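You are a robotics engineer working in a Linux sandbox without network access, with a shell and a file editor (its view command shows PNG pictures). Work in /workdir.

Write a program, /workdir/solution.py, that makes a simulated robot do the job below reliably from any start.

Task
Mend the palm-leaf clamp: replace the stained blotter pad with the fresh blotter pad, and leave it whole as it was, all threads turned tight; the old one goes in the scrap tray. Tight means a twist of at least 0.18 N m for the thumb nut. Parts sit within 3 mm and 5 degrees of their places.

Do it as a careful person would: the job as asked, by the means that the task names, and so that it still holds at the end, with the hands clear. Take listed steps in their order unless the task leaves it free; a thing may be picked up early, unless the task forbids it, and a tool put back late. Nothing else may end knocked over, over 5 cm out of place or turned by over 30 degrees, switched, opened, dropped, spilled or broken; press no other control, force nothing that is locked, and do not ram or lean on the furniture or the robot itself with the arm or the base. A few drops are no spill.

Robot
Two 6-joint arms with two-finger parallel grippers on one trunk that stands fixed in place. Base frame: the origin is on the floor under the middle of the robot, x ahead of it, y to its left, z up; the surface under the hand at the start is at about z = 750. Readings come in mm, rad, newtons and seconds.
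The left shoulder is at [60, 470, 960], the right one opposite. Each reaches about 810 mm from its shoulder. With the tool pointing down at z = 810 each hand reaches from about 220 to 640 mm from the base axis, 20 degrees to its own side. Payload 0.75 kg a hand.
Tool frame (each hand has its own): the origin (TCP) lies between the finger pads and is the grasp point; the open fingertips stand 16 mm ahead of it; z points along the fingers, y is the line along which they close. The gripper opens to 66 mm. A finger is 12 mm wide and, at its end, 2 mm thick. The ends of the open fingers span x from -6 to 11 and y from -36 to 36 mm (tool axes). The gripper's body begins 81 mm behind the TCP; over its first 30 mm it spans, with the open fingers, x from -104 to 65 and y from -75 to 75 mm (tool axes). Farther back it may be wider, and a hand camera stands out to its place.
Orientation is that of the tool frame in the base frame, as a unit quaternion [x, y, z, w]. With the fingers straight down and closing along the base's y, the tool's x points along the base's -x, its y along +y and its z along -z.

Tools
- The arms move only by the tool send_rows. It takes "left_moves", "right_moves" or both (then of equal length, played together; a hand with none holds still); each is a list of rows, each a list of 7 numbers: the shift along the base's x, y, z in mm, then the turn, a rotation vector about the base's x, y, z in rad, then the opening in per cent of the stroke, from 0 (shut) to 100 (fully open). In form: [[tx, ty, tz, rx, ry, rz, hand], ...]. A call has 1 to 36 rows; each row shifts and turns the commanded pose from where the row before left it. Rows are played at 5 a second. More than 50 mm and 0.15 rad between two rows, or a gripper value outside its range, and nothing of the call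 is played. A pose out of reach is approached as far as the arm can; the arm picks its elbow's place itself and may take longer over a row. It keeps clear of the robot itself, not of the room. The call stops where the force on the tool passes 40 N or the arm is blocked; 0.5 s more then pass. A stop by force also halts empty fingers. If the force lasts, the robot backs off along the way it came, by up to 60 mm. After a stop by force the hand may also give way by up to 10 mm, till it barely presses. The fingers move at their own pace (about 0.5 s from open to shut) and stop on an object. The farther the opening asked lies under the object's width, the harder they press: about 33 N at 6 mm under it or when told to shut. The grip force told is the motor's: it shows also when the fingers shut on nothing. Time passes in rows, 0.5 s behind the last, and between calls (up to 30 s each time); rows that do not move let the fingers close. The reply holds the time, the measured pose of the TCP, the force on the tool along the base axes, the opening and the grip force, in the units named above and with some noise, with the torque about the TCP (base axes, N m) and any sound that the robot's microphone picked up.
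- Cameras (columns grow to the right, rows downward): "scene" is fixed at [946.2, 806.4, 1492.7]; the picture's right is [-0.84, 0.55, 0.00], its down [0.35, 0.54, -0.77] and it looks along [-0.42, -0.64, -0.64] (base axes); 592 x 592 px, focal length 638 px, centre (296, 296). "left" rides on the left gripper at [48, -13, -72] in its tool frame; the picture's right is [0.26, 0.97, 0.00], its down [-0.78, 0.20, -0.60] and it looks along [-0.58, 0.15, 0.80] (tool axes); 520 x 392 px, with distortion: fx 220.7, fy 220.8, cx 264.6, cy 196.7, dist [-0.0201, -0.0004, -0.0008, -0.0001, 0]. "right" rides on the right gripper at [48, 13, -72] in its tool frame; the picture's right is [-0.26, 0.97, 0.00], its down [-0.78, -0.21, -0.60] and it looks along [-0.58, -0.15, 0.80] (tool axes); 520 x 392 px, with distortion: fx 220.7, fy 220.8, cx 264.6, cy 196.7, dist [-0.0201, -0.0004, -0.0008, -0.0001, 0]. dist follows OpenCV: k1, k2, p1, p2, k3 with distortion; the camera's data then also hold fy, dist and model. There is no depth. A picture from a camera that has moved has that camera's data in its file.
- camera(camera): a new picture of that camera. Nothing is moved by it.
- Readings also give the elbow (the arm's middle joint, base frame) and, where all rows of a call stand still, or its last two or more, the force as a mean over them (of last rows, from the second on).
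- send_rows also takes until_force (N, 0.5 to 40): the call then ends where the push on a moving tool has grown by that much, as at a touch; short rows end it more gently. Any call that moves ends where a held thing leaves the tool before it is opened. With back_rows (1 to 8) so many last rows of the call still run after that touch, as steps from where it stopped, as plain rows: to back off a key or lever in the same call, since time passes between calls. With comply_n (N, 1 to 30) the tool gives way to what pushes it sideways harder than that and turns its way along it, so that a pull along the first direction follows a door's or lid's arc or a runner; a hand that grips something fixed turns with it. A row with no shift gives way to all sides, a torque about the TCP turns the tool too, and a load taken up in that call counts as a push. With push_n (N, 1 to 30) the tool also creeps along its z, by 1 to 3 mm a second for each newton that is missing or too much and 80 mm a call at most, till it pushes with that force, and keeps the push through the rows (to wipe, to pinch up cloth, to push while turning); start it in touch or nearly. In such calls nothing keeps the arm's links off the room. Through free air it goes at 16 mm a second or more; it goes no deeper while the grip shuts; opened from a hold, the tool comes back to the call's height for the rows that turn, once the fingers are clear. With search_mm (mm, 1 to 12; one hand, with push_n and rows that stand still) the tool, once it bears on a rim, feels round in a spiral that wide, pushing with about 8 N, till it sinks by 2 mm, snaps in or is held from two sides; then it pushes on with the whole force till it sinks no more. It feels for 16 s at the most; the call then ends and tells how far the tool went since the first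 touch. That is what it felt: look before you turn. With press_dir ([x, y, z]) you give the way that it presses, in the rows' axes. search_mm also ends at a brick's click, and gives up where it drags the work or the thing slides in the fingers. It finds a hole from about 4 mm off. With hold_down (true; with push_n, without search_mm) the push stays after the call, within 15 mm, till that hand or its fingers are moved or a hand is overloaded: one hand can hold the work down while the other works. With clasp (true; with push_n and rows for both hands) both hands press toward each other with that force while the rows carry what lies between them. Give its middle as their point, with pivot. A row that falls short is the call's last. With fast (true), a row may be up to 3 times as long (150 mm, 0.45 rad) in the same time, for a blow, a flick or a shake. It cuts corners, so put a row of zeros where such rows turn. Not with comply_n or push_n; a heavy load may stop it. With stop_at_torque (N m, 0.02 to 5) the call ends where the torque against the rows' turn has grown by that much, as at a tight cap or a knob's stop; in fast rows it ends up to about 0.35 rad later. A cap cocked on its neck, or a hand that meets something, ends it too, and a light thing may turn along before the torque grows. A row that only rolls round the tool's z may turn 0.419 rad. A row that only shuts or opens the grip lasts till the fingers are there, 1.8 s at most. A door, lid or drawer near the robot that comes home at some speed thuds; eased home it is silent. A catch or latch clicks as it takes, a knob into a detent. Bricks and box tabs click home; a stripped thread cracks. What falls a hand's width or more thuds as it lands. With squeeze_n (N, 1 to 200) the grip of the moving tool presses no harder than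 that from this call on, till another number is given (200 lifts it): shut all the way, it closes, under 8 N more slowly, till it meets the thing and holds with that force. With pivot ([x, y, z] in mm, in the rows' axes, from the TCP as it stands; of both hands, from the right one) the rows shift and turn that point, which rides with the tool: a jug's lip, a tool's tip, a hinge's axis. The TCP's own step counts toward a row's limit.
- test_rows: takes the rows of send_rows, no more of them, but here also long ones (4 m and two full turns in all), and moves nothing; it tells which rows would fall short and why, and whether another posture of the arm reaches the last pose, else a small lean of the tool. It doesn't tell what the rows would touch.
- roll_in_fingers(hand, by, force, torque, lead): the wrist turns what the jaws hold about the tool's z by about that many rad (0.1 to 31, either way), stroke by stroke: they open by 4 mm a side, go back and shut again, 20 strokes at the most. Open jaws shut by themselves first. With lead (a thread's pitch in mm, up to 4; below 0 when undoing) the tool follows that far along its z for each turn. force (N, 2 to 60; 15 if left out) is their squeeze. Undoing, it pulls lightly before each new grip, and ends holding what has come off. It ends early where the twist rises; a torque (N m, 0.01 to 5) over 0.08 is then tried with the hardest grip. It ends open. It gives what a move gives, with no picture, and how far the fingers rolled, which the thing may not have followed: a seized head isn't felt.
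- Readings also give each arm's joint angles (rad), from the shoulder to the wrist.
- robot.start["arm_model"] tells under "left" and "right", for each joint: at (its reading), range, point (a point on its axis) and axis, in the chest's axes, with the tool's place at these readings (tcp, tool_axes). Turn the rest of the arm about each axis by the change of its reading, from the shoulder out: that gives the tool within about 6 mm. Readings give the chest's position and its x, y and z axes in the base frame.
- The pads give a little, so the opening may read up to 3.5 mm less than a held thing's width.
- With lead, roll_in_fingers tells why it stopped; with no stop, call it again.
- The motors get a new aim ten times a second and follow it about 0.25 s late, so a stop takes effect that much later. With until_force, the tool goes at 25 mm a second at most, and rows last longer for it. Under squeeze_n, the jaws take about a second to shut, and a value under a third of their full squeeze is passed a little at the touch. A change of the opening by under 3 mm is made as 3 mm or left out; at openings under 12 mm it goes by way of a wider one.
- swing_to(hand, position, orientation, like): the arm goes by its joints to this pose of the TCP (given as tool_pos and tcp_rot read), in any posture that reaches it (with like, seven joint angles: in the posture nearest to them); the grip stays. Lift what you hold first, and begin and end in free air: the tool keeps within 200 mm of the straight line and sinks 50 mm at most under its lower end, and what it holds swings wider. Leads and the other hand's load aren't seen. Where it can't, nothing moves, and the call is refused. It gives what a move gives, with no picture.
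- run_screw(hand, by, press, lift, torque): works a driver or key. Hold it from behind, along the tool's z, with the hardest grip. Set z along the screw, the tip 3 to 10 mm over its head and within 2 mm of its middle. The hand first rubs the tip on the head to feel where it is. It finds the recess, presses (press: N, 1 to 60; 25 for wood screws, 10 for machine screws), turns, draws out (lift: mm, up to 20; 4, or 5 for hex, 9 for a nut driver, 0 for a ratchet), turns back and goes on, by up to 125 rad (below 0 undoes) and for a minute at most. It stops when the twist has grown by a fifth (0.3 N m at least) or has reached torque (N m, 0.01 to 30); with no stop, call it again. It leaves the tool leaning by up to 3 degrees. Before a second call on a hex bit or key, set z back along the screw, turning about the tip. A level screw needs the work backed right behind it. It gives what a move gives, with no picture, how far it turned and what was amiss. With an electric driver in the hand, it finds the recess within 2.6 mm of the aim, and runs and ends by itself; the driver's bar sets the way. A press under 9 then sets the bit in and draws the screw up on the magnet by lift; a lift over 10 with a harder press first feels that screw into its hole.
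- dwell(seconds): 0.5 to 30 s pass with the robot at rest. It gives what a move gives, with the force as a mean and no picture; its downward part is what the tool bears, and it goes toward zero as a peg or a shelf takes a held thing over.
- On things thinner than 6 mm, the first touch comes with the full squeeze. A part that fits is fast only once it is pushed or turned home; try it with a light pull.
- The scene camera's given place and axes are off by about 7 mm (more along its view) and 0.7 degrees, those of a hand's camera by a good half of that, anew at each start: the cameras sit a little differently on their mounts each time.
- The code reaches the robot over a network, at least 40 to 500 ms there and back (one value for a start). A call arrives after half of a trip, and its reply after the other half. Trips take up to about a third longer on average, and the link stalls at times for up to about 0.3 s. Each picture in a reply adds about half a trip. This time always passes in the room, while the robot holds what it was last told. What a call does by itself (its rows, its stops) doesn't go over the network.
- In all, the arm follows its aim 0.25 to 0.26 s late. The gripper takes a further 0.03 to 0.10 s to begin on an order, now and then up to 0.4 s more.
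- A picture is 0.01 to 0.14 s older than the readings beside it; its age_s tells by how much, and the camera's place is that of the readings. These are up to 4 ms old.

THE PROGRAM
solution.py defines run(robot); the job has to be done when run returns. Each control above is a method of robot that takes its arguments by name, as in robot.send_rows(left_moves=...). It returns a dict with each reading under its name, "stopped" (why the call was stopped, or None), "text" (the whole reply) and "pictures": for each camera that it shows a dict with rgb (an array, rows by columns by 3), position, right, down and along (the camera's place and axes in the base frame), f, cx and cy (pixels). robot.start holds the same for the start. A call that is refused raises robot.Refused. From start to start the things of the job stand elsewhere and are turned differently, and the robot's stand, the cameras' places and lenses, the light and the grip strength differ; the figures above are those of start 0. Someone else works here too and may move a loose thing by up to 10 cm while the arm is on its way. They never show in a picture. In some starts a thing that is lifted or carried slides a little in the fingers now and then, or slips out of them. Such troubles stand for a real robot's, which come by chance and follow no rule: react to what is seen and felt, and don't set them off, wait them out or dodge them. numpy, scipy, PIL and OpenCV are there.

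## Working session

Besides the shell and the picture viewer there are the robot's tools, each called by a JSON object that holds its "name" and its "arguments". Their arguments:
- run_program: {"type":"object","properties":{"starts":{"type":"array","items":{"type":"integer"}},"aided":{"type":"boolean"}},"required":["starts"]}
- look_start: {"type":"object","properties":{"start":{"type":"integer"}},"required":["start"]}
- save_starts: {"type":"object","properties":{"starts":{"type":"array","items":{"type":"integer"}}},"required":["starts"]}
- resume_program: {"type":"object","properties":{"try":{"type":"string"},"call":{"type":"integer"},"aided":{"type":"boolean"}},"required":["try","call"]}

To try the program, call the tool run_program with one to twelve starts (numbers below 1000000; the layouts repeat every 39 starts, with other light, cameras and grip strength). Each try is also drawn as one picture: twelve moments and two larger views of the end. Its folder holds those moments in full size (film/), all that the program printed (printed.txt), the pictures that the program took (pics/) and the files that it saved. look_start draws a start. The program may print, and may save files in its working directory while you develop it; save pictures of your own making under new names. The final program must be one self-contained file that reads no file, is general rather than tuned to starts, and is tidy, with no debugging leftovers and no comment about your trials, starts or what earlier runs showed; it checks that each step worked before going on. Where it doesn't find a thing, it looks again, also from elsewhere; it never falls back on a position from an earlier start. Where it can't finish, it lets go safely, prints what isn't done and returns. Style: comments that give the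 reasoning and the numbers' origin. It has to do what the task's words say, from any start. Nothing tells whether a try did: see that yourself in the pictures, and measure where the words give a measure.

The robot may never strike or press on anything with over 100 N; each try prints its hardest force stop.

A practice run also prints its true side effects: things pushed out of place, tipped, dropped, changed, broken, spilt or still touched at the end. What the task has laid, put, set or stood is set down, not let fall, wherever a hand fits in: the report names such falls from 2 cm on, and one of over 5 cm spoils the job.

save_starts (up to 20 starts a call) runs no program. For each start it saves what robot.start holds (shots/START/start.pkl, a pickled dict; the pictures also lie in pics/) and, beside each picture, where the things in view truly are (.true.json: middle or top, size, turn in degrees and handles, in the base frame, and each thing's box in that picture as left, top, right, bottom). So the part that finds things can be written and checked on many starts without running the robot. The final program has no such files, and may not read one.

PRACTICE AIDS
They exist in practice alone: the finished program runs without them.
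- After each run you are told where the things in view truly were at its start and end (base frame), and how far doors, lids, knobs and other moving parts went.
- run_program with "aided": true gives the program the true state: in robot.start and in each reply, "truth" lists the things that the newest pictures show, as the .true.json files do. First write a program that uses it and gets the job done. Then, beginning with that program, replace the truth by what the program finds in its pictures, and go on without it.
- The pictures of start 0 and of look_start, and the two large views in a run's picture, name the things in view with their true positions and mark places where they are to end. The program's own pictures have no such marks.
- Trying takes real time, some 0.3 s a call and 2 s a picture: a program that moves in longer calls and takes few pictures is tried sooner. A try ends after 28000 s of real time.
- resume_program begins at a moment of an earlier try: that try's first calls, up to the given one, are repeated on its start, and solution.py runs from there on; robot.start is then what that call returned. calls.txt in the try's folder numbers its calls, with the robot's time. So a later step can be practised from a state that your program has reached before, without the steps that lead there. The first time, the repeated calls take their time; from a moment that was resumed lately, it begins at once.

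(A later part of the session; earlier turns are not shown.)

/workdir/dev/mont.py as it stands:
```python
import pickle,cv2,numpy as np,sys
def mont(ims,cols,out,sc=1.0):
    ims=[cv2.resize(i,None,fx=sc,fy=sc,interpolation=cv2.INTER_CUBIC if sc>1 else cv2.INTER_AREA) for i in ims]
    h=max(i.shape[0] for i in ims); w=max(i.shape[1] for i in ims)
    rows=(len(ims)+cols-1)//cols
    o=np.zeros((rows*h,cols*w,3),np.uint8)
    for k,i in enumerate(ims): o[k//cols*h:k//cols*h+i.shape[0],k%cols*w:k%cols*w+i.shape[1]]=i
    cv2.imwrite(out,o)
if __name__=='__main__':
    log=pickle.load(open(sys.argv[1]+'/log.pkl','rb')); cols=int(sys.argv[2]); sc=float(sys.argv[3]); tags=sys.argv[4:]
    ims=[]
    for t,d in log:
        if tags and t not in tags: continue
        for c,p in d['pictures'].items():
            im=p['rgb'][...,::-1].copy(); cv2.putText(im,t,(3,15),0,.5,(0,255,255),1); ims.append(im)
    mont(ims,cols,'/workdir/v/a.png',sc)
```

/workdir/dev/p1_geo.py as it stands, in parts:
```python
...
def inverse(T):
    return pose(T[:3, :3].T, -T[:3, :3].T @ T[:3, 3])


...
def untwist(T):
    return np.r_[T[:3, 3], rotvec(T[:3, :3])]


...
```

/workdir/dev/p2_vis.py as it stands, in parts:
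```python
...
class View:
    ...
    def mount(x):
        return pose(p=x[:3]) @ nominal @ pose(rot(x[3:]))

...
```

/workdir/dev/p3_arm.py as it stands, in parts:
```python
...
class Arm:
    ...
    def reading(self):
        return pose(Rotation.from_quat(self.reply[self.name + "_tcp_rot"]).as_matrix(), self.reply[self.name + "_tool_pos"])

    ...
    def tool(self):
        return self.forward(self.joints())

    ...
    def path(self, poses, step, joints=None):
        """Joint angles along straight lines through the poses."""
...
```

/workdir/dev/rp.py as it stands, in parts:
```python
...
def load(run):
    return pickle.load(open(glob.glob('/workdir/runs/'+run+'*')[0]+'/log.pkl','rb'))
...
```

```bash
cd /workdir && grep -v "^     sweep" runs/022_start1/printed.txt | sed -n '22,$p' | sed -e 's/ err \[.*//' | cut -c1-170 | head -260
```

```text
     down 0 [-0.5 -0.4  0.2] [-0.1 -0.1  0.3] F [0.8, -0.5, 3.0] r 506
  #35 see l left nut  [(52, 0.87)] OK [460.9 177.8 837.3] -0.0 true [460.0, 180.0, 845.0] -90.0 0
     down 6 [-0.1  1.  -1.7] [-0.1  0.1 -0.1] F [0.3, 0.2, 3.0] r 507
  #50 see l left nut  [(51, 0.85)] OK [461.  177.9 838.7] -0.0 true [460.0, 180.0, 846.0] 89.0 0
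  #63 see l left nut  [(54, 0.9)] OK [460.8 178.  840.3] -0.0 true [460.0, 180.0, 848.0] -112.0 0
  #76 see l left nut  [(53, 0.88)] OK [460.9 178.  841.8] -0.0 true [460.0, 180.0, 849.0] 65.0 0
     pull False [-0.3  0.4  0.4] grip 27.9
  #92 see l left nut  [(50, 0.83)] OK [461.1 178.4 842.5] -0.0 true [460.0, 181.0, 850.0] -116.0 0
     pull False [-0.   0.   1.4] grip 27.5
  #108 see l left nut  [(53, 0.88)] OK [461.4 178.1 842.6] -0.0 true [460.0, 180.0, 850.0] 66.0 0
     pull False [ 0.8 -0.   0.4] grip 27.8
     pull True [ 0.3 -0.2  3.9] grip 27.9
  #124 hold left nut [(28, 0.7)] gap 25.1 moved [-1.4  0.  -0.5] [0.1 0.1 0. ] at [460.7 178.1 859.8] tilt [ 0.6 -0.7] true [462.0, 180.0, 861.0] -115.0 1
#124 t=216.8 set_down ['left']
  #126 hold left nut [(33, 0.82)] gap 25.1 moved [-0.   0.1  0.1] [-0.  0. -0.] at [360.3 170.1 783.5] tilt [ 0.4 -0.2] true [360.0, 172.0, 783.0] 155.0 0
     down 0 [-1.   0.3 -1.7] [-0.2  0.  -0.2] F [1.9, -0.1, 2.5] r 424
     down 0 [ 0.2  1.  -0.1] [-0.2  0.  -0. ] F [0.8, -0.2, 1.3] r 424
     down 13 [-0.2 -1.1  0.9] [ 0.  -0.1 -0. ] F [1.1, 0.9, 6.0] r 424
  #134 see l left nut  [(60, 1.0)] OK [359.6 170.2 750. ] -89.4 true [359.0, 172.0, 758.0] 156.0 0
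=== #134 t=235.2 STEP take the right nut off
#134 t=235.2 unscrew ['left', 'right nut']
  #136 see l right nut  [(60, 1.0)] OK [458.4  50.  837. ] -0.0 true [460.0, 50.0, 845.0] -90.0 0
     down 0 [-1.7 -1.8 -2.1] [0.3 0.2 0.1] F [0.2, -1.3, 3.4] r 580
     down 0 [-0.9 -0.7 -0.4] [0.3 0.2 0.3] F [0.9, 1.2, 3.0] r 580
     down 0 [-1.2  0.3 -2.8] [0.1 0.2 0.1] F [2.0, -2.8, 2.2] r 580
     down 0 [-0.1  0.5 -0.3] [-0.1  0.1  0. ] F [2.2, -2.1, 2.4] r 580
  #141 see l right nut  [(58, 0.97)] OK [459.1  49.6 837. ] -0.0 true [460.0, 50.0, 845.0] -90.0 0
     down 6 [-0.4 -0.3  0.1] [ 0.1 -0.1  0. ] F [2.0, -1.7, 2.2] r 580
  #156 see l right nut  [(56, 0.93)] OK [459.1  49.8 837.9] -0.0 true [460.0, 50.0, 845.0] -176.0 0
  #169 see l right nut  [(52, 0.87)] OK [459.2  49.4 838.4] -0.0 true [460.0, 50.0, 846.0] 109.0 0
  #182 see l right nut  [(55, 0.92)] OK [459.2  49.6 839.3] -0.0 true [460.0, 50.0, 847.0] 20.0 0
  #195 see l right nut  [(54, 0.9)] OK [459.   49.6 840.1] -0.0 true [460.0, 50.0, 848.0] -70.0 0
  #208 see l right nut  [(52, 0.87)] OK [459.2  49.7 840.8] -0.0 true [460.0, 50.0, 849.0] -160.0 0
  #221 see l right nut  [(55, 0.92)] OK [459.3  49.8 841.7] -0.0 true [460.0, 50.0, 849.0] 109.0 0
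  #234 see l right nut  [(54, 0.9)] OK [459.6  49.5 842.3] -0.0 true [461.0, 50.0, 850.0] 20.0 0
     pull True [0.3 0.3 5.7] grip 24.5
  #247 hold right nut [(33, 0.82)] gap 25.1 moved [-0.9  0.1 -0.3] [-0.1  0.1  0. ] at [457.6  50.7 861.3] tilt [ 0.4 -0.6] true [460.0, 52.0, 861.0] -70.0 1
#247 t=478.0 set_down ['left']
  #249 hold right nut [(34, 0.85)] gap 25.1 moved [ 0.1 -0.1 -0. ] [-0. -0. -0.] at [365.4 220.9 785.9] tilt [-0.6  0.3] true [365.0, 223.0, 786.0] -158.0 1
     down 0 [-1.1  0.6  0.9] [ 0.1  0.3 -0.1] F [-0.1, -0.9, 2.4] r 385
     down 13 [-0.7 -0.6  0.4] [-0.  -0.1  0.1] F [0.9, -0.5, 5.7] r 385
  #256 see l right nut  [(60, 1.0)] OK [364.5 220.5 750.1] -87.8 true [363.0, 222.0, 758.0] -158.0 0
=== #256 t=495.5 STEP take the board off
#256 t=495.5 take_plate ['left', 'board']
  #258 see l clamp  [(189, 0.97)] OK [461.1 114.6 750. ] 89.8 true [460.0, 115.0, 797.0] -90.0 0
     down 0 [-0.4 -1.2 -2.4] [ 0.   0.1 -0.2] F [-3.6, 3.4, 1.5] r 532
     down 0 [1.6 1.5 0.7] [-0.1 -0.3 -0.1] F [0.8, 0.1, 3.2] r 532
     down 0 [0.6 0.  1.1] [ 0.   0.1 -0. ] F [0.4, -0.1, 3.9] r 532
  #262 see l clamp  [(179, 0.95)] OK [461.7 114.7 750. ] 89.9 true [460.0, 115.0, 797.0] -90.0 0
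     down 17 [-1.2 -1.3 -0.5] [-0.1  0.3  0.1] F [1.0, -0.9, 3.5] r 532
  #267 hold board [(118, 1.0)] gap 53.5 moved [-1.2 -0.1 -0.2] [ 0.4 -0.1  0.3] at [459.1 113.9 861. ] tilt [ 0.8 -0.6] true [460.0, 115.0, 862.0] -90.0 1
#267 t=514.1 set_down ['left']
  #269 hold board [(118, 1.0)] gap 53.5 moved [-0.1 -0.1 -0.1] [ 0.1 -0.   0. ] at [296.4 234.9 785.7] tilt [0.1 0. ] true [295.0, 237.0, 786.0] -90.0 0
     down 0 [-1.4  0.1 -0.1] [-0.4 -0.1  0.2] F [1.3, 0.1, 1.5] r 318
     down 13 [-0.7 -0.3  0.5] [0.3 0.  0.1] F [0.2, 0.8, 3.9] r 318
  #276 see l board  [(128, 1.0)] OK [294.3 235.3 750. ] 90.1 true [292.0, 237.0, 758.0] -90.0 0
=== #276 t=528.8 STEP take the top pad off
#276 t=528.8 take_plate ['left', 'top pad']
  #278 see l clamp  [(186, 0.99)] OK [461.1 114.4 750. ] 89.9 true [460.0, 115.0, 797.0] -90.0 0
     down 0 [-0.7 -1.6 -0.1] [ 0.3 -0.1  0.1] F [1.3, -0.4, 2.3] r 529
     down 0 [ 0.3 -0.9  2. ] [0.1 0.2 0.1] F [-0.5, 0.7, 3.2] r 529
     down 0 [ 0.8  0.2 -0.7] [-0.   0.1 -0.1] F [-1.2, 2.3, 1.9] r 529
  #282 see l clamp  [(180, 0.98)] OK [461.3 114.1 750. ] 89.9 true [460.0, 115.0, 797.0] -90.0 0
     down 11 [-2.4 -0.5 -0.8] [ 0.3 -0.1 -0.2] F [-1.6, 1.3, 3.0] r 529
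  #287 hold top pad [(116, 1.0)] gap 48.8 moved [-0.6  0.  -0.2] [-0.1 -0.1 -0.1] at [457.1 113.  861.6] tilt [ 0.2 -0.2] true [458.0, 115.0, 862.0] -90.0 0
#287 t=548.0 set_down ['left']
  #289 hold top pad [(116, 1.0)] gap 48.8 moved [-0. -0. -0.] [-0.  0. -0.] at [299.8 231.4 802.9] tilt [-1.   0.7] true [298.0, 234.0, 803.0] -90.0 1
     down 0 [-0.8  0.  -0.2] [ 0.2  0.  -0.1] F [1.2, -0.3, 3.9] r 320
     down 13 [-2.2  0.2  0.5] [ 0.   0.3 -0.1] F [1.0, 0.2, 7.4] r 320
  #296 see l top pad  [(127, 1.0)] OK [291.5 236.7 766. ] 89.9 true [290.0, 238.0, 771.0] -90.0 0
=== #296 t=562.5 STEP take the pale bundle off
#296 t=562.5 take_plate ['left', 'pale bundle']
  #298 see l clamp  [(185, 0.98)] OK [460.8 114.2 750. ] 89.8 true [460.0, 115.0, 797.0] -90.0 0
     down 0 [-1.1 -1.1 -2.2] [-0.  -0.1 -0.3] F [1.0, -1.5, 2.9] r 527
     down 0 [-1.1  0.2 -0.9] [ 0.1  0.3 -0.1] F [1.7, 0.1, 3.4] r 527
     down 0 [ 0.1 -0.6 -0.3] [ 0.2 -0.   0.1] F [1.0, -0.2, 2.2] r 527
  #302 see l clamp  [(174, 0.97)] OK [460.9 114.4 750. ] 89.8 true [460.0, 115.0, 797.0] -90.0 0
     down 14 [ 0.5  1.9 -0.8] [-0.   0.2  0. ] F [0.2, -0.6, 3.3] r 527
  #307 hold pale bundle [(116, 1.0)] gap 49.2 moved [-0.5 -0.  -0.1] [ 0.1 -0.   0. ] at [460.4 115.2 861.8] tilt [ 0.4 -0.2] true [461.0, 116.0, 863.0] -90.0 0
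#307 t=582.4 set_down ['left']
  #309 hold pale bundle [(115, 0.99)] gap 49.2 moved [-0.   0.   0.1] [ 0. -0.  0.] at [294.  236.1 815.2] tilt [-0.7  0.8] true [293.0, 238.0, 815.0] -90.0 1
     down 0 [-1.6  3.4 -3.2] [0.5 0.6 0.2] F [0.7, -1.0, 2.5] r 316
     down 0 [-1.3  0.1 -1.1] [0.1 0.5 0.2] F [-0.3, 0.3, 2.3] r 316
     down 13 [-0.3 -1.   0.7] [-0.1 -0.4 -0.1] F [0.0, 2.1, 12.8] r 316
  #317 see l pale bundle  [(128, 1.0)] OK [290.8 236.6 776. ] 89.7 true [290.0, 238.0, 782.0] -90.0 0
=== #317 t=599.8 STEP put the stained pad into the scrap tray
#317 t=599.8 take_plate ['left', 'stained pad']
  #319 see l clamp  [(173, 0.93)] OK [460.4 114.2 750. ] 89.8 true [460.0, 115.0, 797.0] -90.0 0
     down 0 [-0.8  0.3 -0.7] [-0.3 -0.2 -0.1] F [1.4, -0.4, 3.0] r 526
  #321 see l clamp  [(164, 0.9)] OK [460.9 114.2 750. ] 89.7 true [460.0, 115.0, 797.0] -90.0 0
     down 11 [0.1 0.8 0.1] [0.4 0.  0. ] F [-0.9, 0.6, 2.5] r 526
  #326 hold stained pad [(116, 0.98)] gap 49.2 moved [-0.4 -0.   0.2] [ 0.1  0.2 -0. ] at [458.8 114.4 859.6] tilt [ 0.8 -0.4] true [460.0, 116.0, 859.0] -90.0 1
#326 t=615.8 set_down ['left']
  #328 hold stained pad [(118, 1.0)] gap 49.2 moved [-0.1 -0.   0.1] [ 0.4 -0.1  0.1] at [291.2 -40.2 780.2] tilt [ 0.6 -0.5] true [293.0, -40.0, 780.0] -90.0 0
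     down 0 [3.4 1.1 0.4] [-0.1 -0.3  0.1] F [0.6, -1.4, 1.9] r 543
     down 0 [-1.1  2.5 -2.4] [ 0.6  0.1 -0. ] F [-2.1, 6.0, 1.4] r 543
     down 0 [ 0.6 -1.8  0. ] [-0.2  0.1  0.1] F [-2.8, 7.3, 1.2] r 543
     down 0 [-1.  -1.5  1.1] [-0.4 -0.1  0.1] F [0.7, -1.3, 1.9] r 543
     down 0 [0.8 1.6 0.7] [-0.1 -0.1 -0. ] F [0.6, -0.4, 1.9] r 543
     down 0 [ 1.6  1.6 -1.1] [ 0.3  0.1 -0. ] F [-1.2, 3.6, 2.0] r 543
     down 13 [-0.7  0.6  1. ] [-0.  -0.1 -0.2] F [-2.3, 6.6, 4.4] r 543
  #340 see l stained pad  [(129, 1.0)] OK [294.8 -38.8 750. ] 89.8 true [296.0, -39.0, 755.0] -90.0 0
#340 t=641.2 take_plate ['right', 'stained pad']
  #343 see r stained pad  [(127, 1.0)] OK [295.2 -35.7 750. ] 90.3 true [296.0, -39.0, 755.0] -90.0 0
     down 0 [-1.9 -1.8 -1.3] [-0.2 -0.3  0.2] F [0.0, 1.4, 1.8] r 476
     down 0 [-1.1 -1.2 -0.4] [0.3 0.2 0.2] F [0.1, -0.8, 2.3] r 476
     down 0 [0.1 1.5 0.5] [ 0.  -0.2 -0. ] F [1.2, 1.6, 3.0] r 476
     down 0 [ 0.4 -0.7 -0.1] [ 0.1 -0.  -0. ] F [1.5, 1.2, 3.1] r 476
  #348 see r stained pad  [(125, 1.0)] OK [295.3 -34.8 750. ] 90.4 true [296.0, -39.0, 755.0] -90.0 0
     down 11 [-0.3 -0.4  0.2] [0.1 0.  0.2] F [0.9, 1.8, 3.1] r 477
  #353 hold stained pad [(113, 0.99)] gap 49.2 moved [-0.7 -0.2  0. ] [ 0.2 -0.  -0.2] at [294.2 -37.6 776.3] tilt [0.5 0.7] true [294.0, -40.0, 776.0] -90.0 1
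#353 t=667.8 set_down ['right', 'scrap tray']
  #355 see r scrap tray  [(74, 0.86)] OK [ 430.9 -221.9  750. ] 90.4 true [430.0, -225.0, 761.0] -90.0 0
  #357 hold stained pad [(104, 0.91)] gap 49.2 moved [-0.  -0.1  0.1] [-0.2 -0.  -0. ] at [ 431.6 -224.5  797.1] tilt [-0.2  0.1] true [430.0, -225.0, 797.0] -90.0 0
     down 0 [ 0.   0.1 -1.3] [-0.1 -0.3  0.2] F [1.4, 0.6, 1.8] r 437
  #359 see r scrap tray  [(61, 0.92)] OK [ 430.7 -225.9  750. ] 90.2 true [430.0, -225.0, 761.0] -90.0 0
     down 26 [0.5 0.1 0.6] [ 0.1 -0.1 -0.4] F [-0.6, -1.5, 7.0] r 434
  #365 see r stained pad  [(125, 0.99)] OK [ 430.8 -224.9  754. ] 89.9 true [430.0, -227.0, 759.0] -90.0 0
=== #365 t=684.8 STEP put the fresh pad on
#365 t=684.8 take_plate ['right', 'fresh pad']
  #367 see r fresh pad  [(122, 0.96)] OK [ 579.6 -293.1  750. ] 84.9 true [580.0, -292.0, 755.0] 85.0 0
     down 0 [-1.2  0.8  0.9] [ 0.4  0.2 -0.4] F [0.6, 0.0, 3.0] r 541
     down 0 [-0.1  0.3 -0.1] [-0.  -0.3  0. ] F [2.3, 0.7, 3.6] r 541
  #370 see r fresh pad  [(123, 0.98)] OK [ 579.9 -292.2  750. ] 84.9 true [580.0, -292.0, 755.0] 85.0 0
     down 11 [-2.2  0.8 -3.3] [-0.   0.7 -0.3] F [-6.4, -3.1, 4.2] r 541
     down 0 [-0.1 -0.5 -0.1] [-0.2 -0.1 -0. ] F [2.3, 0.1, 2.1] r 541
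     down 11 [-0.7  0.  -0. ] [-0.1  0.1 -0.1] F [1.1, 1.0, 3.8] r 541
  #377 hold fresh pad [(113, 0.99)] gap 48.8 moved [-0.8 -0.2  0.2] [-0.   0.  -0.5] at [ 576.9 -292.8  776.8] tilt [0.7 0.1] true [577.0, -292.0, 777.0] 84.0 1
#377 t=705.6 set_down ['right']
  #379 hold fresh pad [(113, 0.99)] gap 48.8 moved [-0.1  0.   0.1] [-0.1  0.1 -0. ] at [291.  -39.  781.1] tilt [0.  0.6] true [291.0, -43.0, 781.0] 90.0 0
     down 0 [-0.6  2.7  1.3] [-0.   0.  -0.2] F [0.8, 1.3, 2.9] r 473
     down 0 [1.3 0.4 0.3] [-0.1 -0.  -0.2] F [1.7, 0.9, 4.3] r 473
     down 13 [ 0.  -0.1  1.8] [ 0.2  0.1 -0.2] F [0.5, 2.2, 3.8] r 473
  #387 see r fresh pad  [(121, 0.97)] OK [294.1 -40.3 750. ] 89.8 true [295.0, -44.0, 755.0] 90.0 0
#387 t=723.8 sight_posts ['left']
  #390 see l clamp  [(209, 0.92)] OK [460.7 114.6 750. ] 89.7 true [460.0, 115.0, 797.0] -90.0 0
     posts [0.3 1.3 0. ] [459.4 114.9] 89.71
  #392 see l clamp  [(205, 0.91)] OK [460.7 113.9 750. ] 89.6 true [460.0, 115.0, 797.0] -90.0 0
     posts [0.3 1.2 0. ] [459.5 114.2] 89.64
#392 t=736.3 take_plate ['left', 'fresh pad']
  #394 see l fresh pad  [(129, 1.0)] OK [293.  -44.6 750. ] 89.4 true [295.0, -44.0, 755.0] 90.0 0
     down 0 [ 2.4  1.4 -2. ] [ 0.1 -0.1  0.2] F [0.3, -2.1, 2.9] r 547
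     down 0 [-0.3  2.2 -1.5] [-0.2 -0.   0.3] F [-2.3, 3.7, 2.3] r 547
     down 0 [-0.9  1.6  0.2] [ 0.1 -0.  -0.1] F [0.4, -1.5, 4.0] r 547
     down 0 [ 0.3  0.9 -1.9] [0.3 0.3 0.2] F [1.5, -2.3, 1.8] r 547
     down 0 [ 0.2 -1.1  1.5] [-0.3 -0.3 -0.2] F [0.0, -0.6, 3.1] r 547
     down 0 [-0.7  0.1  0.3] [ 0.1 -0.   0.2] F [0.2, -0.8, 3.4] r 547
  #401 see l fresh pad  [(127, 1.0)] OK [293.1 -44.5 750. ] 89.4 true [295.0, -44.0, 755.0] 90.0 0
     down 11 [-0.8  1.3 -1.2] [0.1 0.3 0.1] F [-1.0, 1.5, 3.6] r 547
  #406 hold fresh pad [(117, 1.0)] gap 48.8 moved [-0.8 -0.1  0. ] [0.  0.4 0.3] at [290.9 -44.9 776.6] tilt [ 0.5 -0.1] true [293.0, -44.0, 777.0] 90.0 1
#406 t=761.7 put_on_posts ['left', 'fresh pad']
  #408 hold fresh pad [(117, 1.0)] gap 48.8 moved [-0.  0.  0.] [-0. -0.  0.] at [459.9 114.8 866.1] tilt [-0.1  0.1] true [461.0, 116.0, 864.0] 90.0 0
     down 0 [-1.1  0.4  0.9] [ 0.1  0.3 -0.3] F [-0.9, 0.9, 1.2] r 533
     down 0 [0.3 0.4 2.1] [-0.1 -0.1 -0. ] F [1.1, -1.6, 3.5] r 533
     down 0 [ 0.4 -0.6  0.7] [ 0.1 -0.2 -0. ] F [1.3, 0.1, 2.5] r 533
     down 0 [ 0.1 -0.5  0.3] [-0.   0.2  0.2] F [1.9, -1.7, 0.9] r 533
     down 0 [ 0.8 -0.5 -1. ] [0.1 0.  0.2] F [0.9, -0.8, 2.5] r 533
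     down 0 [-1.1  1.7 -1. ] [-0.   0.2 -0.3] F [-1.0, 0.7, 2.7] r 533
     down 10 [-0.  -1.   1.2] [ 0.1 -0.1 -0.3] F [0.4, -0.1, 2.3] r 533
  #416 hold fresh pad [(117, 1.0)] gap 48.8 moved [ 0. -0. -0.] [ 0. -0. -0.] at [459.4 113.2 843.1] tilt [-0.  -0.1] true [461.0, 115.0, 843.0] 90.0 0
  #418 hold fresh pad [(107, 0.91)] gap 48.8 moved [-0.1  0.  -0. ] [-0.  -0.1 -0. ] at [459.4 112.8 793.4] tilt [-0.2 -0. ] true [461.0, 114.0, 793.0] 90.0 0
  #423 see l clamp  [(160, 0.93)] OK [459.1 114.3 750. ] 89.5 true [460.0, 115.0, 797.0] -90.0 0
=== #423 t=791.3 STEP put the pale bundle on
#423 t=791.3 sight_posts ['left']
  #425 see l clamp  [(159, 0.84)] OK [459.  113.5 750. ] 89.5 true [460.0, 115.0, 797.0] -90.0 0
     posts [ 0.7  -0.2  -0.09] [459.2 114.2] 89.45
  #427 see l clamp  [(153, 0.91)] OK [459.5 113.6 750. ] 89.6 true [460.0, 115.0, 797.0] -90.0 0
     posts [ 0.6  -0.15 -0.04] [459.6 114.2] 89.52
#427 t=795.5 take_plate ['left', 'pale bundle']
  #429 see l pale bundle  [(127, 1.0)] OK [290.3 236.8 776. ] 89.5 true [290.0, 238.0, 782.0] -90.0 0
     down 0 [-1.7 -0.7  0.1] [-0.3  0.1  0. ] F [0.6, -1.0, 3.8] r 318
     down 0 [0.  0.1 1.4] [0.2 0.1 0. ] F [0.3, 0.3, 3.5] r 318
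  #432 see l pale bundle  [(127, 1.0)] OK [290.6 236.9 776. ] 89.5 true [290.0, 238.0, 782.0] -90.0 0
     down 14 [-1.  -0.2 -1.1] [ 0.1 -0.1  0.2] F [0.9, -1.3, 3.7] r 318
  #437 hold pale bundle [(117, 1.0)] gap 49.2 moved [-0.8 -0.1 -0.4] [-0.   0.1  0.3] at [289.6 235.9 807.8] tilt [-0.2  0.1] true [290.0, 237.0, 808.0] -90.0 0
#437 t=811.9 put_on_posts ['left', 'pale bundle']
  #439 hold pale bundle [(117, 0.97)] gap 49.2 moved [ 0.  0. -0.] [ 0.1 -0.   0. ] at [458.9 117.  864.7] tilt [ 0.3 -0.3] true [460.0, 119.0, 865.0] -90.0 0
     down 0 [ 1.4 -0.3 -1.3] [-0.1  0.  -0. ] F [-0.2, -0.3, 2.4] r 532
     down 0 [ 0.8 -0.2 -0.4] [ 0.5 -0.1 -0.2] F [1.3, -1.7, 2.0] r 532
     down 0 [-0.4 -0.4 -0.3] [ 0.1 -0.   0.1] F [0.6, -0.4, 1.9] r 532
     down 0 [-0.4  0.5  0.5] [-0.4  0.2  0.1] F [1.6, -0.4, 1.6] r 532
     down 0 [-0.7 -1.2  0.1] [-0.1  0.   0.2] F [0.5, 0.4, 2.3] r 532
     down 0 [ 0.5 -0.5 -1. ] [0.3 0.1 0. ] F [2.1, -0.5, 2.2] r 532
     down 10 [-0.9  0.9  0. ] [-0.1 -0.3 -0. ] F [0.5, -0.7, 2.0] r 532
  #447 hold pale bundle [(117, 0.96)] gap 49.2 moved [-0. -0. -0.] [-0.1 -0.  -0. ] at [458.7 115.  843.5] tilt [-0.4  0.1] true [460.0, 117.0, 844.0] -90.0 0
  #449 hold pale bundle [(112, 0.95)] gap 49.2 moved [-1.2 -0.  -0.2] [-0.2 -0.4  0. ] at [458.9 112.9 804.3] tilt [-0.4 -0.3] true [460.0, 116.0, 805.0] -90.0 0
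  #454 see l clamp  [(170, 0.95)] OK [459.2 115.  750. ] 89.4 true [460.0, 115.0, 797.0] -90.0 0
=== #454 t=841.6 STEP put the top pad on
#454 t=841.6 sight_posts ['left']
  #456 see l clamp  [(165, 0.94)] OK [459.4 114.8 750. ] 89.4 true [460.0, 115.0, 797.0] -90.0 0
     posts [-0.7  -0.2  -0.09] [459.5 114.1] 89.34
  #458 see l clamp  [(170, 0.95)] OK [459.4 114.8 750. ] 89.4 true [460.0, 115.0, 797.0] -90.0 0
     posts [-0.7  -0.15  0.13] [459.5 114.1] 89.56
#458 t=845.6 take_plate ['left', 'top pad']
  #460 see l top pad  [(129, 1.0)] OK [290.6 237.1 766. ] 89.6 true [290.0, 238.0, 771.0] -90.0 0
     down 0 [ 0.  -1.4 -0.6] [-0.2  0.2  0.2] F [0.8, -0.3, 2.0] r 316
     down 0 [ 0.9 -0.6 -0.9] [ 0.2 -0.2 -0.4] F [0.9, -0.7, 3.9] r 316
     down 0 [-0.4  0.1  0.2] [-0.   0.2  0.3] F [1.0, -0.3, 3.0] r 316
  #464 see l top pad  [(127, 1.0)] OK [290.6 236.8 766. ] 89.6 true [290.0, 238.0, 771.0] -90.0 0
     down 11 [-0.2 -1.2 -0.2] [ 0.2 -0.1 -0.2] F [1.0, -0.2, 4.1] r 316
  #469 hold top pad [(115, 1.0)] gap 48.8 moved [-0.8  0.  -0.2] [-0.1  0.1  0.1] at [290.1 234.9 798.2] tilt [-0.2  0.2] true [290.0, 237.0, 798.0] -90.0 0
#469 t=863.7 put_on_posts ['left', 'top pad']
  #471 hold top pad [(114, 1.0)] gap 48.8 moved [0. 0. 0.] [-0. -0.  0.] at [458.5 116.4 862.7] tilt [ 0.4 -0.6] true [460.0, 118.0, 863.0] -90.0 1
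     down 0 [ 0.9 -0.6  0. ] [-0.  -0.1  0.1] F [-2.7, 1.3, 1.6] r 534
     down 0 [0.6 0.2 0.5] [ 0.1 -0.1  0.1] F [-0.7, 0.9, 0.7] r 534
     down 0 [-0.3  0.3  0.1] [-0.1 -0.1 -0.1] F [0.8, -0.8, 2.0] r 534
     down 10 [ 0.7 -0.9  1. ] [-0.   0.  -0.1] F [0.8, 0.5, 3.0] r 534
  #476 hold top pad [(116, 1.0)] gap 48.8 moved [-0.  -0.  -0.1] [-0. -0. -0.] at [460.2 113.2 842.9] tilt [ 0. -0.] true [461.0, 115.0, 843.0] -90.0 0
  #478 hold top pad [(90, 0.76)] gap 48.8 moved [-6.9  0.3 -3.2] [ 0.4 -7.2 -0.3] at [460.5 104.8 829.8] tilt [-0.3 -6.6] true [462.0, 115.0, 831.0] -90.0 7
  #480 hold top pad [(73, 0.62)] gap 48.8 moved [ 5.9 -0.2 -0.6] [ 0.3 -0.4  0.6] at [460.6 110.1 832.9] tilt [-1.3  1.1] true [461.0, 115.0, 831.0] -90.0 7
  #485 see l clamp  [(164, 0.96)] OK [459.6 115.1 750. ] 90.1 true [460.0, 115.0, 797.0] -90.0 0
=== #485 t=888.0 STEP put the board on
#485 t=888.0 sight_posts ['left']
  #487 see l clamp  [(178, 0.96)] OK [459.4 115.2 750. ] 90.1 true [460.0, 115.0, 797.0] -90.0 0
     posts [-0.6   0.35 -0.66] [459.  114.6] 89.4
  #489 see l clamp  [(176, 0.97)] OK [459.2 115.2 750. ] 90.0 true [460.0, 115.0, 797.0] -90.0 0
     posts [-0.9   0.2  -0.62] [459.  114.3] 89.41
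#489 t=892.0 take_plate ['left', 'board']
  #491 see l board  [(130, 1.0)] OK [293.  235.2 750. ] 89.9 true [292.0, 237.0, 758.0] -90.0 0
     down 0 [-0.4 -0.9 -1.1] [-0.2 -0.2 -0.2] F [1.5, -1.8, 3.5] r 318
  #493 see l board  [(128, 1.0)] OK [293.2 235.5 750. ] 89.9 true [292.0, 237.0, 758.0] -90.0 0
     down 17 [-1.  -1.   0.5] [ 0.1 -0.1 -0.1] F [-0.3, -0.5, 3.1] r 318
  #498 hold board [(117, 1.0)] gap 53.5 moved [-0.5 -0.2 -0.3] [0.2 0.  0.2] at [293.  233.3 784. ] tilt [0.2 0.2] true [293.0, 235.0, 784.0] -90.0 0
#498 t=906.2 put_on_posts ['left', 'board']
  #500 hold board [(115, 0.99)] gap 53.5 moved [0.  0.1 0.2] [ 0.  -0.1  0. ] at [459.9 117.7 866.3] tilt [ 0.5 -0.5] true [462.0, 120.0, 866.0] -90.0 1
     down 0 [1.3 0.3 0.6] [ 0.1 -0.1 -0.2] F [1.1, -1.2, 1.8] r 532
     down 0 [-0.6  0.3  1.1] [ 0.  -0.2  0.3] F [1.1, -0.7, 2.4] r 532
     down 0 [-0.2  0.3 -1.1] [-0.1  0.2  0. ] F [-0.2, 2.2, 0.9] r 532
     down 10 [0.5 0.1 0.6] [-0.1  0.  -0. ] F [1.0, -0.2, 2.3] r 532
  #505 hold board [(113, 0.97)] gap 53.5 moved [-0.  -0.1 -0.2] [ 0.1  0.1 -0.1] at [459.7 114.3 845.5] tilt [0.1 0.2] true [461.0, 116.0, 846.0] -90.0 0
  #507 hold board [(111, 0.96)] gap 53.5 moved [0.2 0.  0.1] [-0.1 -0.   0. ] at [459.3 114.1 828.7] tilt [-0.1  0.1] true [461.0, 116.0, 829.0] -90.0 0
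  #512 see l clamp  [(158, 0.86)] OK [459.4 113.  750. ] 89.4 true [460.0, 115.0, 797.0] -90.0 0
=== #512 t=927.2 STEP screw the left nut tight
#512 t=927.2 start_thread ['left', 'left nut']
#512 t=927.2 sight_posts ['left']
  #514 see l clamp  [(296, 0.81)] OK [458.2 112.8 750. ] 89.5 true [460.0, 115.0, 797.0] -90.0 0
     posts [-0.3  1.3  0. ] [456.9 112.5] 89.54
  #516 see l clamp  [(302, 0.79)] OK [458.3 113.  750. ] 89.6 true [460.0, 115.0, 797.0] -90.0 0
     posts [-0.4  1.2  0. ] [457.1 112.6] 89.55
#516 t=934.3 take_nut ['left', 'left nut']
  #518 see l left nut  [(60, 1.0)] OK [358.3 170.8 749.7] -89.4 true [359.0, 172.0, 758.0] 156.0 0
     down 0 [ 0.2 -0.5 -0.4] [-0.2 -0.2 -0.1] F [0.5, -1.2, 2.6] r 422
  #520 see l left nut  [(52, 0.87)] OK [358.4 170.5 749.6] -89.4 true [359.0, 172.0, 758.0] 156.0 0
     down 6 [ 0.5 -1.6 -0.6] [-0.3  0.1 -0.1] F [1.2, -0.2, 3.7] r 423
  #525 hold left nut [(31, 0.82)] gap 25.1 moved [ 1.1  0.1 -0.4] [-0.1  0.2  0. ] at [359.9 168.3 782. ] tilt [ 0.7 -0.6] true [361.0, 170.0, 783.0] 157.0 1
  #527 hold left nut [(29, 0.76)] gap 25.1 moved [-0.  -0.  -0.1] [-0.1  0.1  0. ] at [455.8 178.3 867.4] tilt [ 0.5 -0.2] true [458.0, 180.0, 868.0] -113.0 0
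     down 0 [-0.9  1.  -1.1] [0.2 0.3 0.1] F [-2.2, 1.8, 2.2] r 507
     down 0 [ 0.4 -0.8  0.3] [-0.1 -0.5  0.2] F [-0.6, -0.7, 2.8] r 507
     down 0 [ 0.9 -0.3  0.5] [ 0.3  0.2 -0.2] F [-2.2, 1.5, 1.8] r 507
     down 0 [1.2 0.7 0.9] [-0.2  0.  -0.1] F [1.2, -0.1, 2.9] r 507
     down 0 [ 0.1 -1.3  0.4] [-0.3  0.   0.2] F [0.6, -0.9, 2.7] r 507
     down 0 [-0.8  1.  -0. ] [ 0.2 -0.4  0.2] F [0.6, -0.7, 2.7] r 507
     down 7 [0.8 0.4 1.1] [-0.2  0.2  0.1] F [-2.4, 1.1, 6.2] r 507
     pull False [-3.3  0.6  0.5] grip 27.3
  #541 see l left nut  [(49, 0.82)] OK [455.3 178.7 841.2] 0.0 true [457.0, 181.0, 849.0] 67.0 0
#542 t=984.7 tighten ['left', 'left nut']
  #560 see l left nut  [(47, 0.78)] OK [455.4 178.6 840. ] 0.0 true [457.0, 181.0, 848.0] -111.0 0
  #579 see l left nut  [(46, 0.77)] OK [450.7 179.4 838.2] 0.0 true [452.0, 181.0, 846.0] 68.0 0
  #601 see l left nut  [(47, 0.78)] OK [448.2 179.9 837.1] -0.0 true [450.0, 182.0, 845.0] -111.0 0
=== #608 t=1089.0 STEP screw the right nut tight
```

View /workdir/runs/022_start1/film.png

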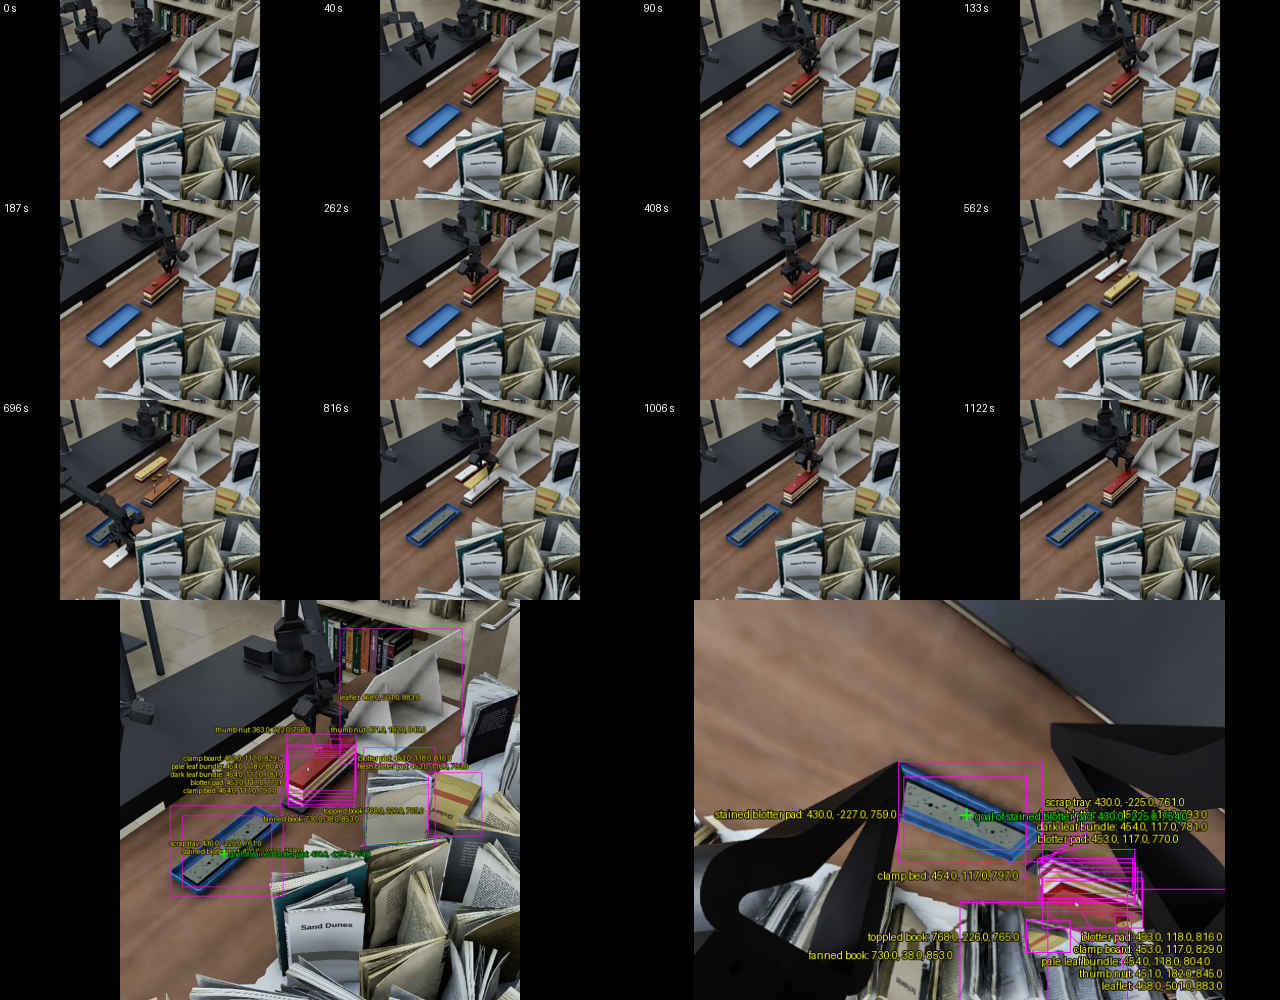

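```bash
cd /workdir && python dev/rp.py 022_start16 2 1.3 207 212 214 223; python - <<'E'
import sys; sys.path.insert(0,'/workdir/dev')
from rp import *
for e in load('022_start16'):
    if e['n'] in (188,202,207,212,214):
        a,t=pickle.loads(e['state'])
        print(e['n'],a.tool()[:3,3],a.reading()[:3,3],[(x['name'][:10],x['centre'],x['tilt']) for x in e['truth'] if 'centre' in x and ('pad' in x['name'] or 'bundle' in x['name'])])
        print(untwist(inverse(a.given_mount)@a.mount), a.mount[:3,3])
E
```

```text
207 locate clamp True [(159, 0.95)] [413.3  13.2 750. ] 90.1
   posts [-0.2  -0.8  -0.35] [414.07  12.99]
212 hold top pad True [(116, 1.0)] [412.4  13.3 846.8] 89.8
214 hold top pad True [(116, 1.0)] [256.1 227.4 798.4] 90.1
223 locate top pad False [(72, 0.53), (71, 0.53)] [250.  229.3 766. ] 90.1
188 [411.7   34.62 870.78] [409.9  40.8 870. ] [('blotter pa', [409.0, 15.0, 770.0], 0), ('dark leaf ', [409.0, 15.0, 781.0], 0), ('fresh blot', [527.0, -382.0, 755.0], 0), ('pale leaf ', [409.0, 15.0, 804.0], 0), ('blotter pa', [409.0, 15.0, 816.0], 0), ('stained bl', [409.0, 15.0, 793.0], 0)]
[ 0.78  3.88 -0.21 -0.    0.01  0.01] [ 45.37 -11.   -74.27]
202 [412.7   38.81 881.77] [411.1  44.7 881.3] [('blotter pa', [409.0, 15.0, 770.0], 0), ('dark leaf ', [409.0, 15.0, 781.0], 0), ('fresh blot', [527.0, -382.0, 755.0], 0), ('pale leaf ', [409.0, 15.0, 804.0], 0), ('blotter pa', [409.0, 15.0, 816.0], 0), ('stained bl', [409.0, 15.0, 793.0], 0)]
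[ 0.78  3.88 -0.21 -0.    0.01  0.01] [ 45.37 -11.   -74.27]
207 [412.93  34.12 843.35] [411.3  40.4 843.7] [('blotter pa', [409.0, 15.0, 770.0], 0), ('dark leaf ', [409.0, 15.0, 781.0], 0), ('fresh blot', [527.0, -382.0, 755.0], 0), ('pale leaf ', [409.0, 15.0, 804.0], 0), ('blotter pa', [409.0, 15.0, 816.0], 0), ('stained bl', [409.0, 15.0, 793.0], 0)]
[ 0.78  3.88 -0.21 -0.    0.01  0.01] [ 45.37 -11.   -74.27]
212 [412.53  36.38 865.  ] [410.9  42.8 865.1] [('blotter pa', [409.0, 16.0, 770.0], 0), ('dark leaf ', [409.0, 16.0, 782.0], 0), ('fresh blot', [527.0, -382.0, 755.0], 0), ('pale leaf ', [408.0, 16.0, 840.0], 6), ('blotter pa', [408.0, 15.0, 852.0], 5), ('stained bl', [409.0, 16.0, 793.0], 0)]
[ 0.78  3.88 -0.21 -0.    0.01  0.01] [ 45.37 -11.   -74.27]
214 [256.04 252.11 814.3 ] [250.  260.3 813.1] [('blotter pa', [409.0, 16.0, 770.0], 0), ('dark leaf ', [409.0, 16.0, 781.0], 0), ('fresh blot', [527.0, -382.0, 755.0], 0), ('pale leaf ', [250.0, 231.0, 791.0], 1), ('blotter pa', [249.0, 232.0, 803.0], 1), ('stained bl', [409.0, 16.0, 793.0], 0)]
[ 0.78  3.88 -0.21 -0.    0.01  0.01] [ 45.37 -11.   -74.27]
```

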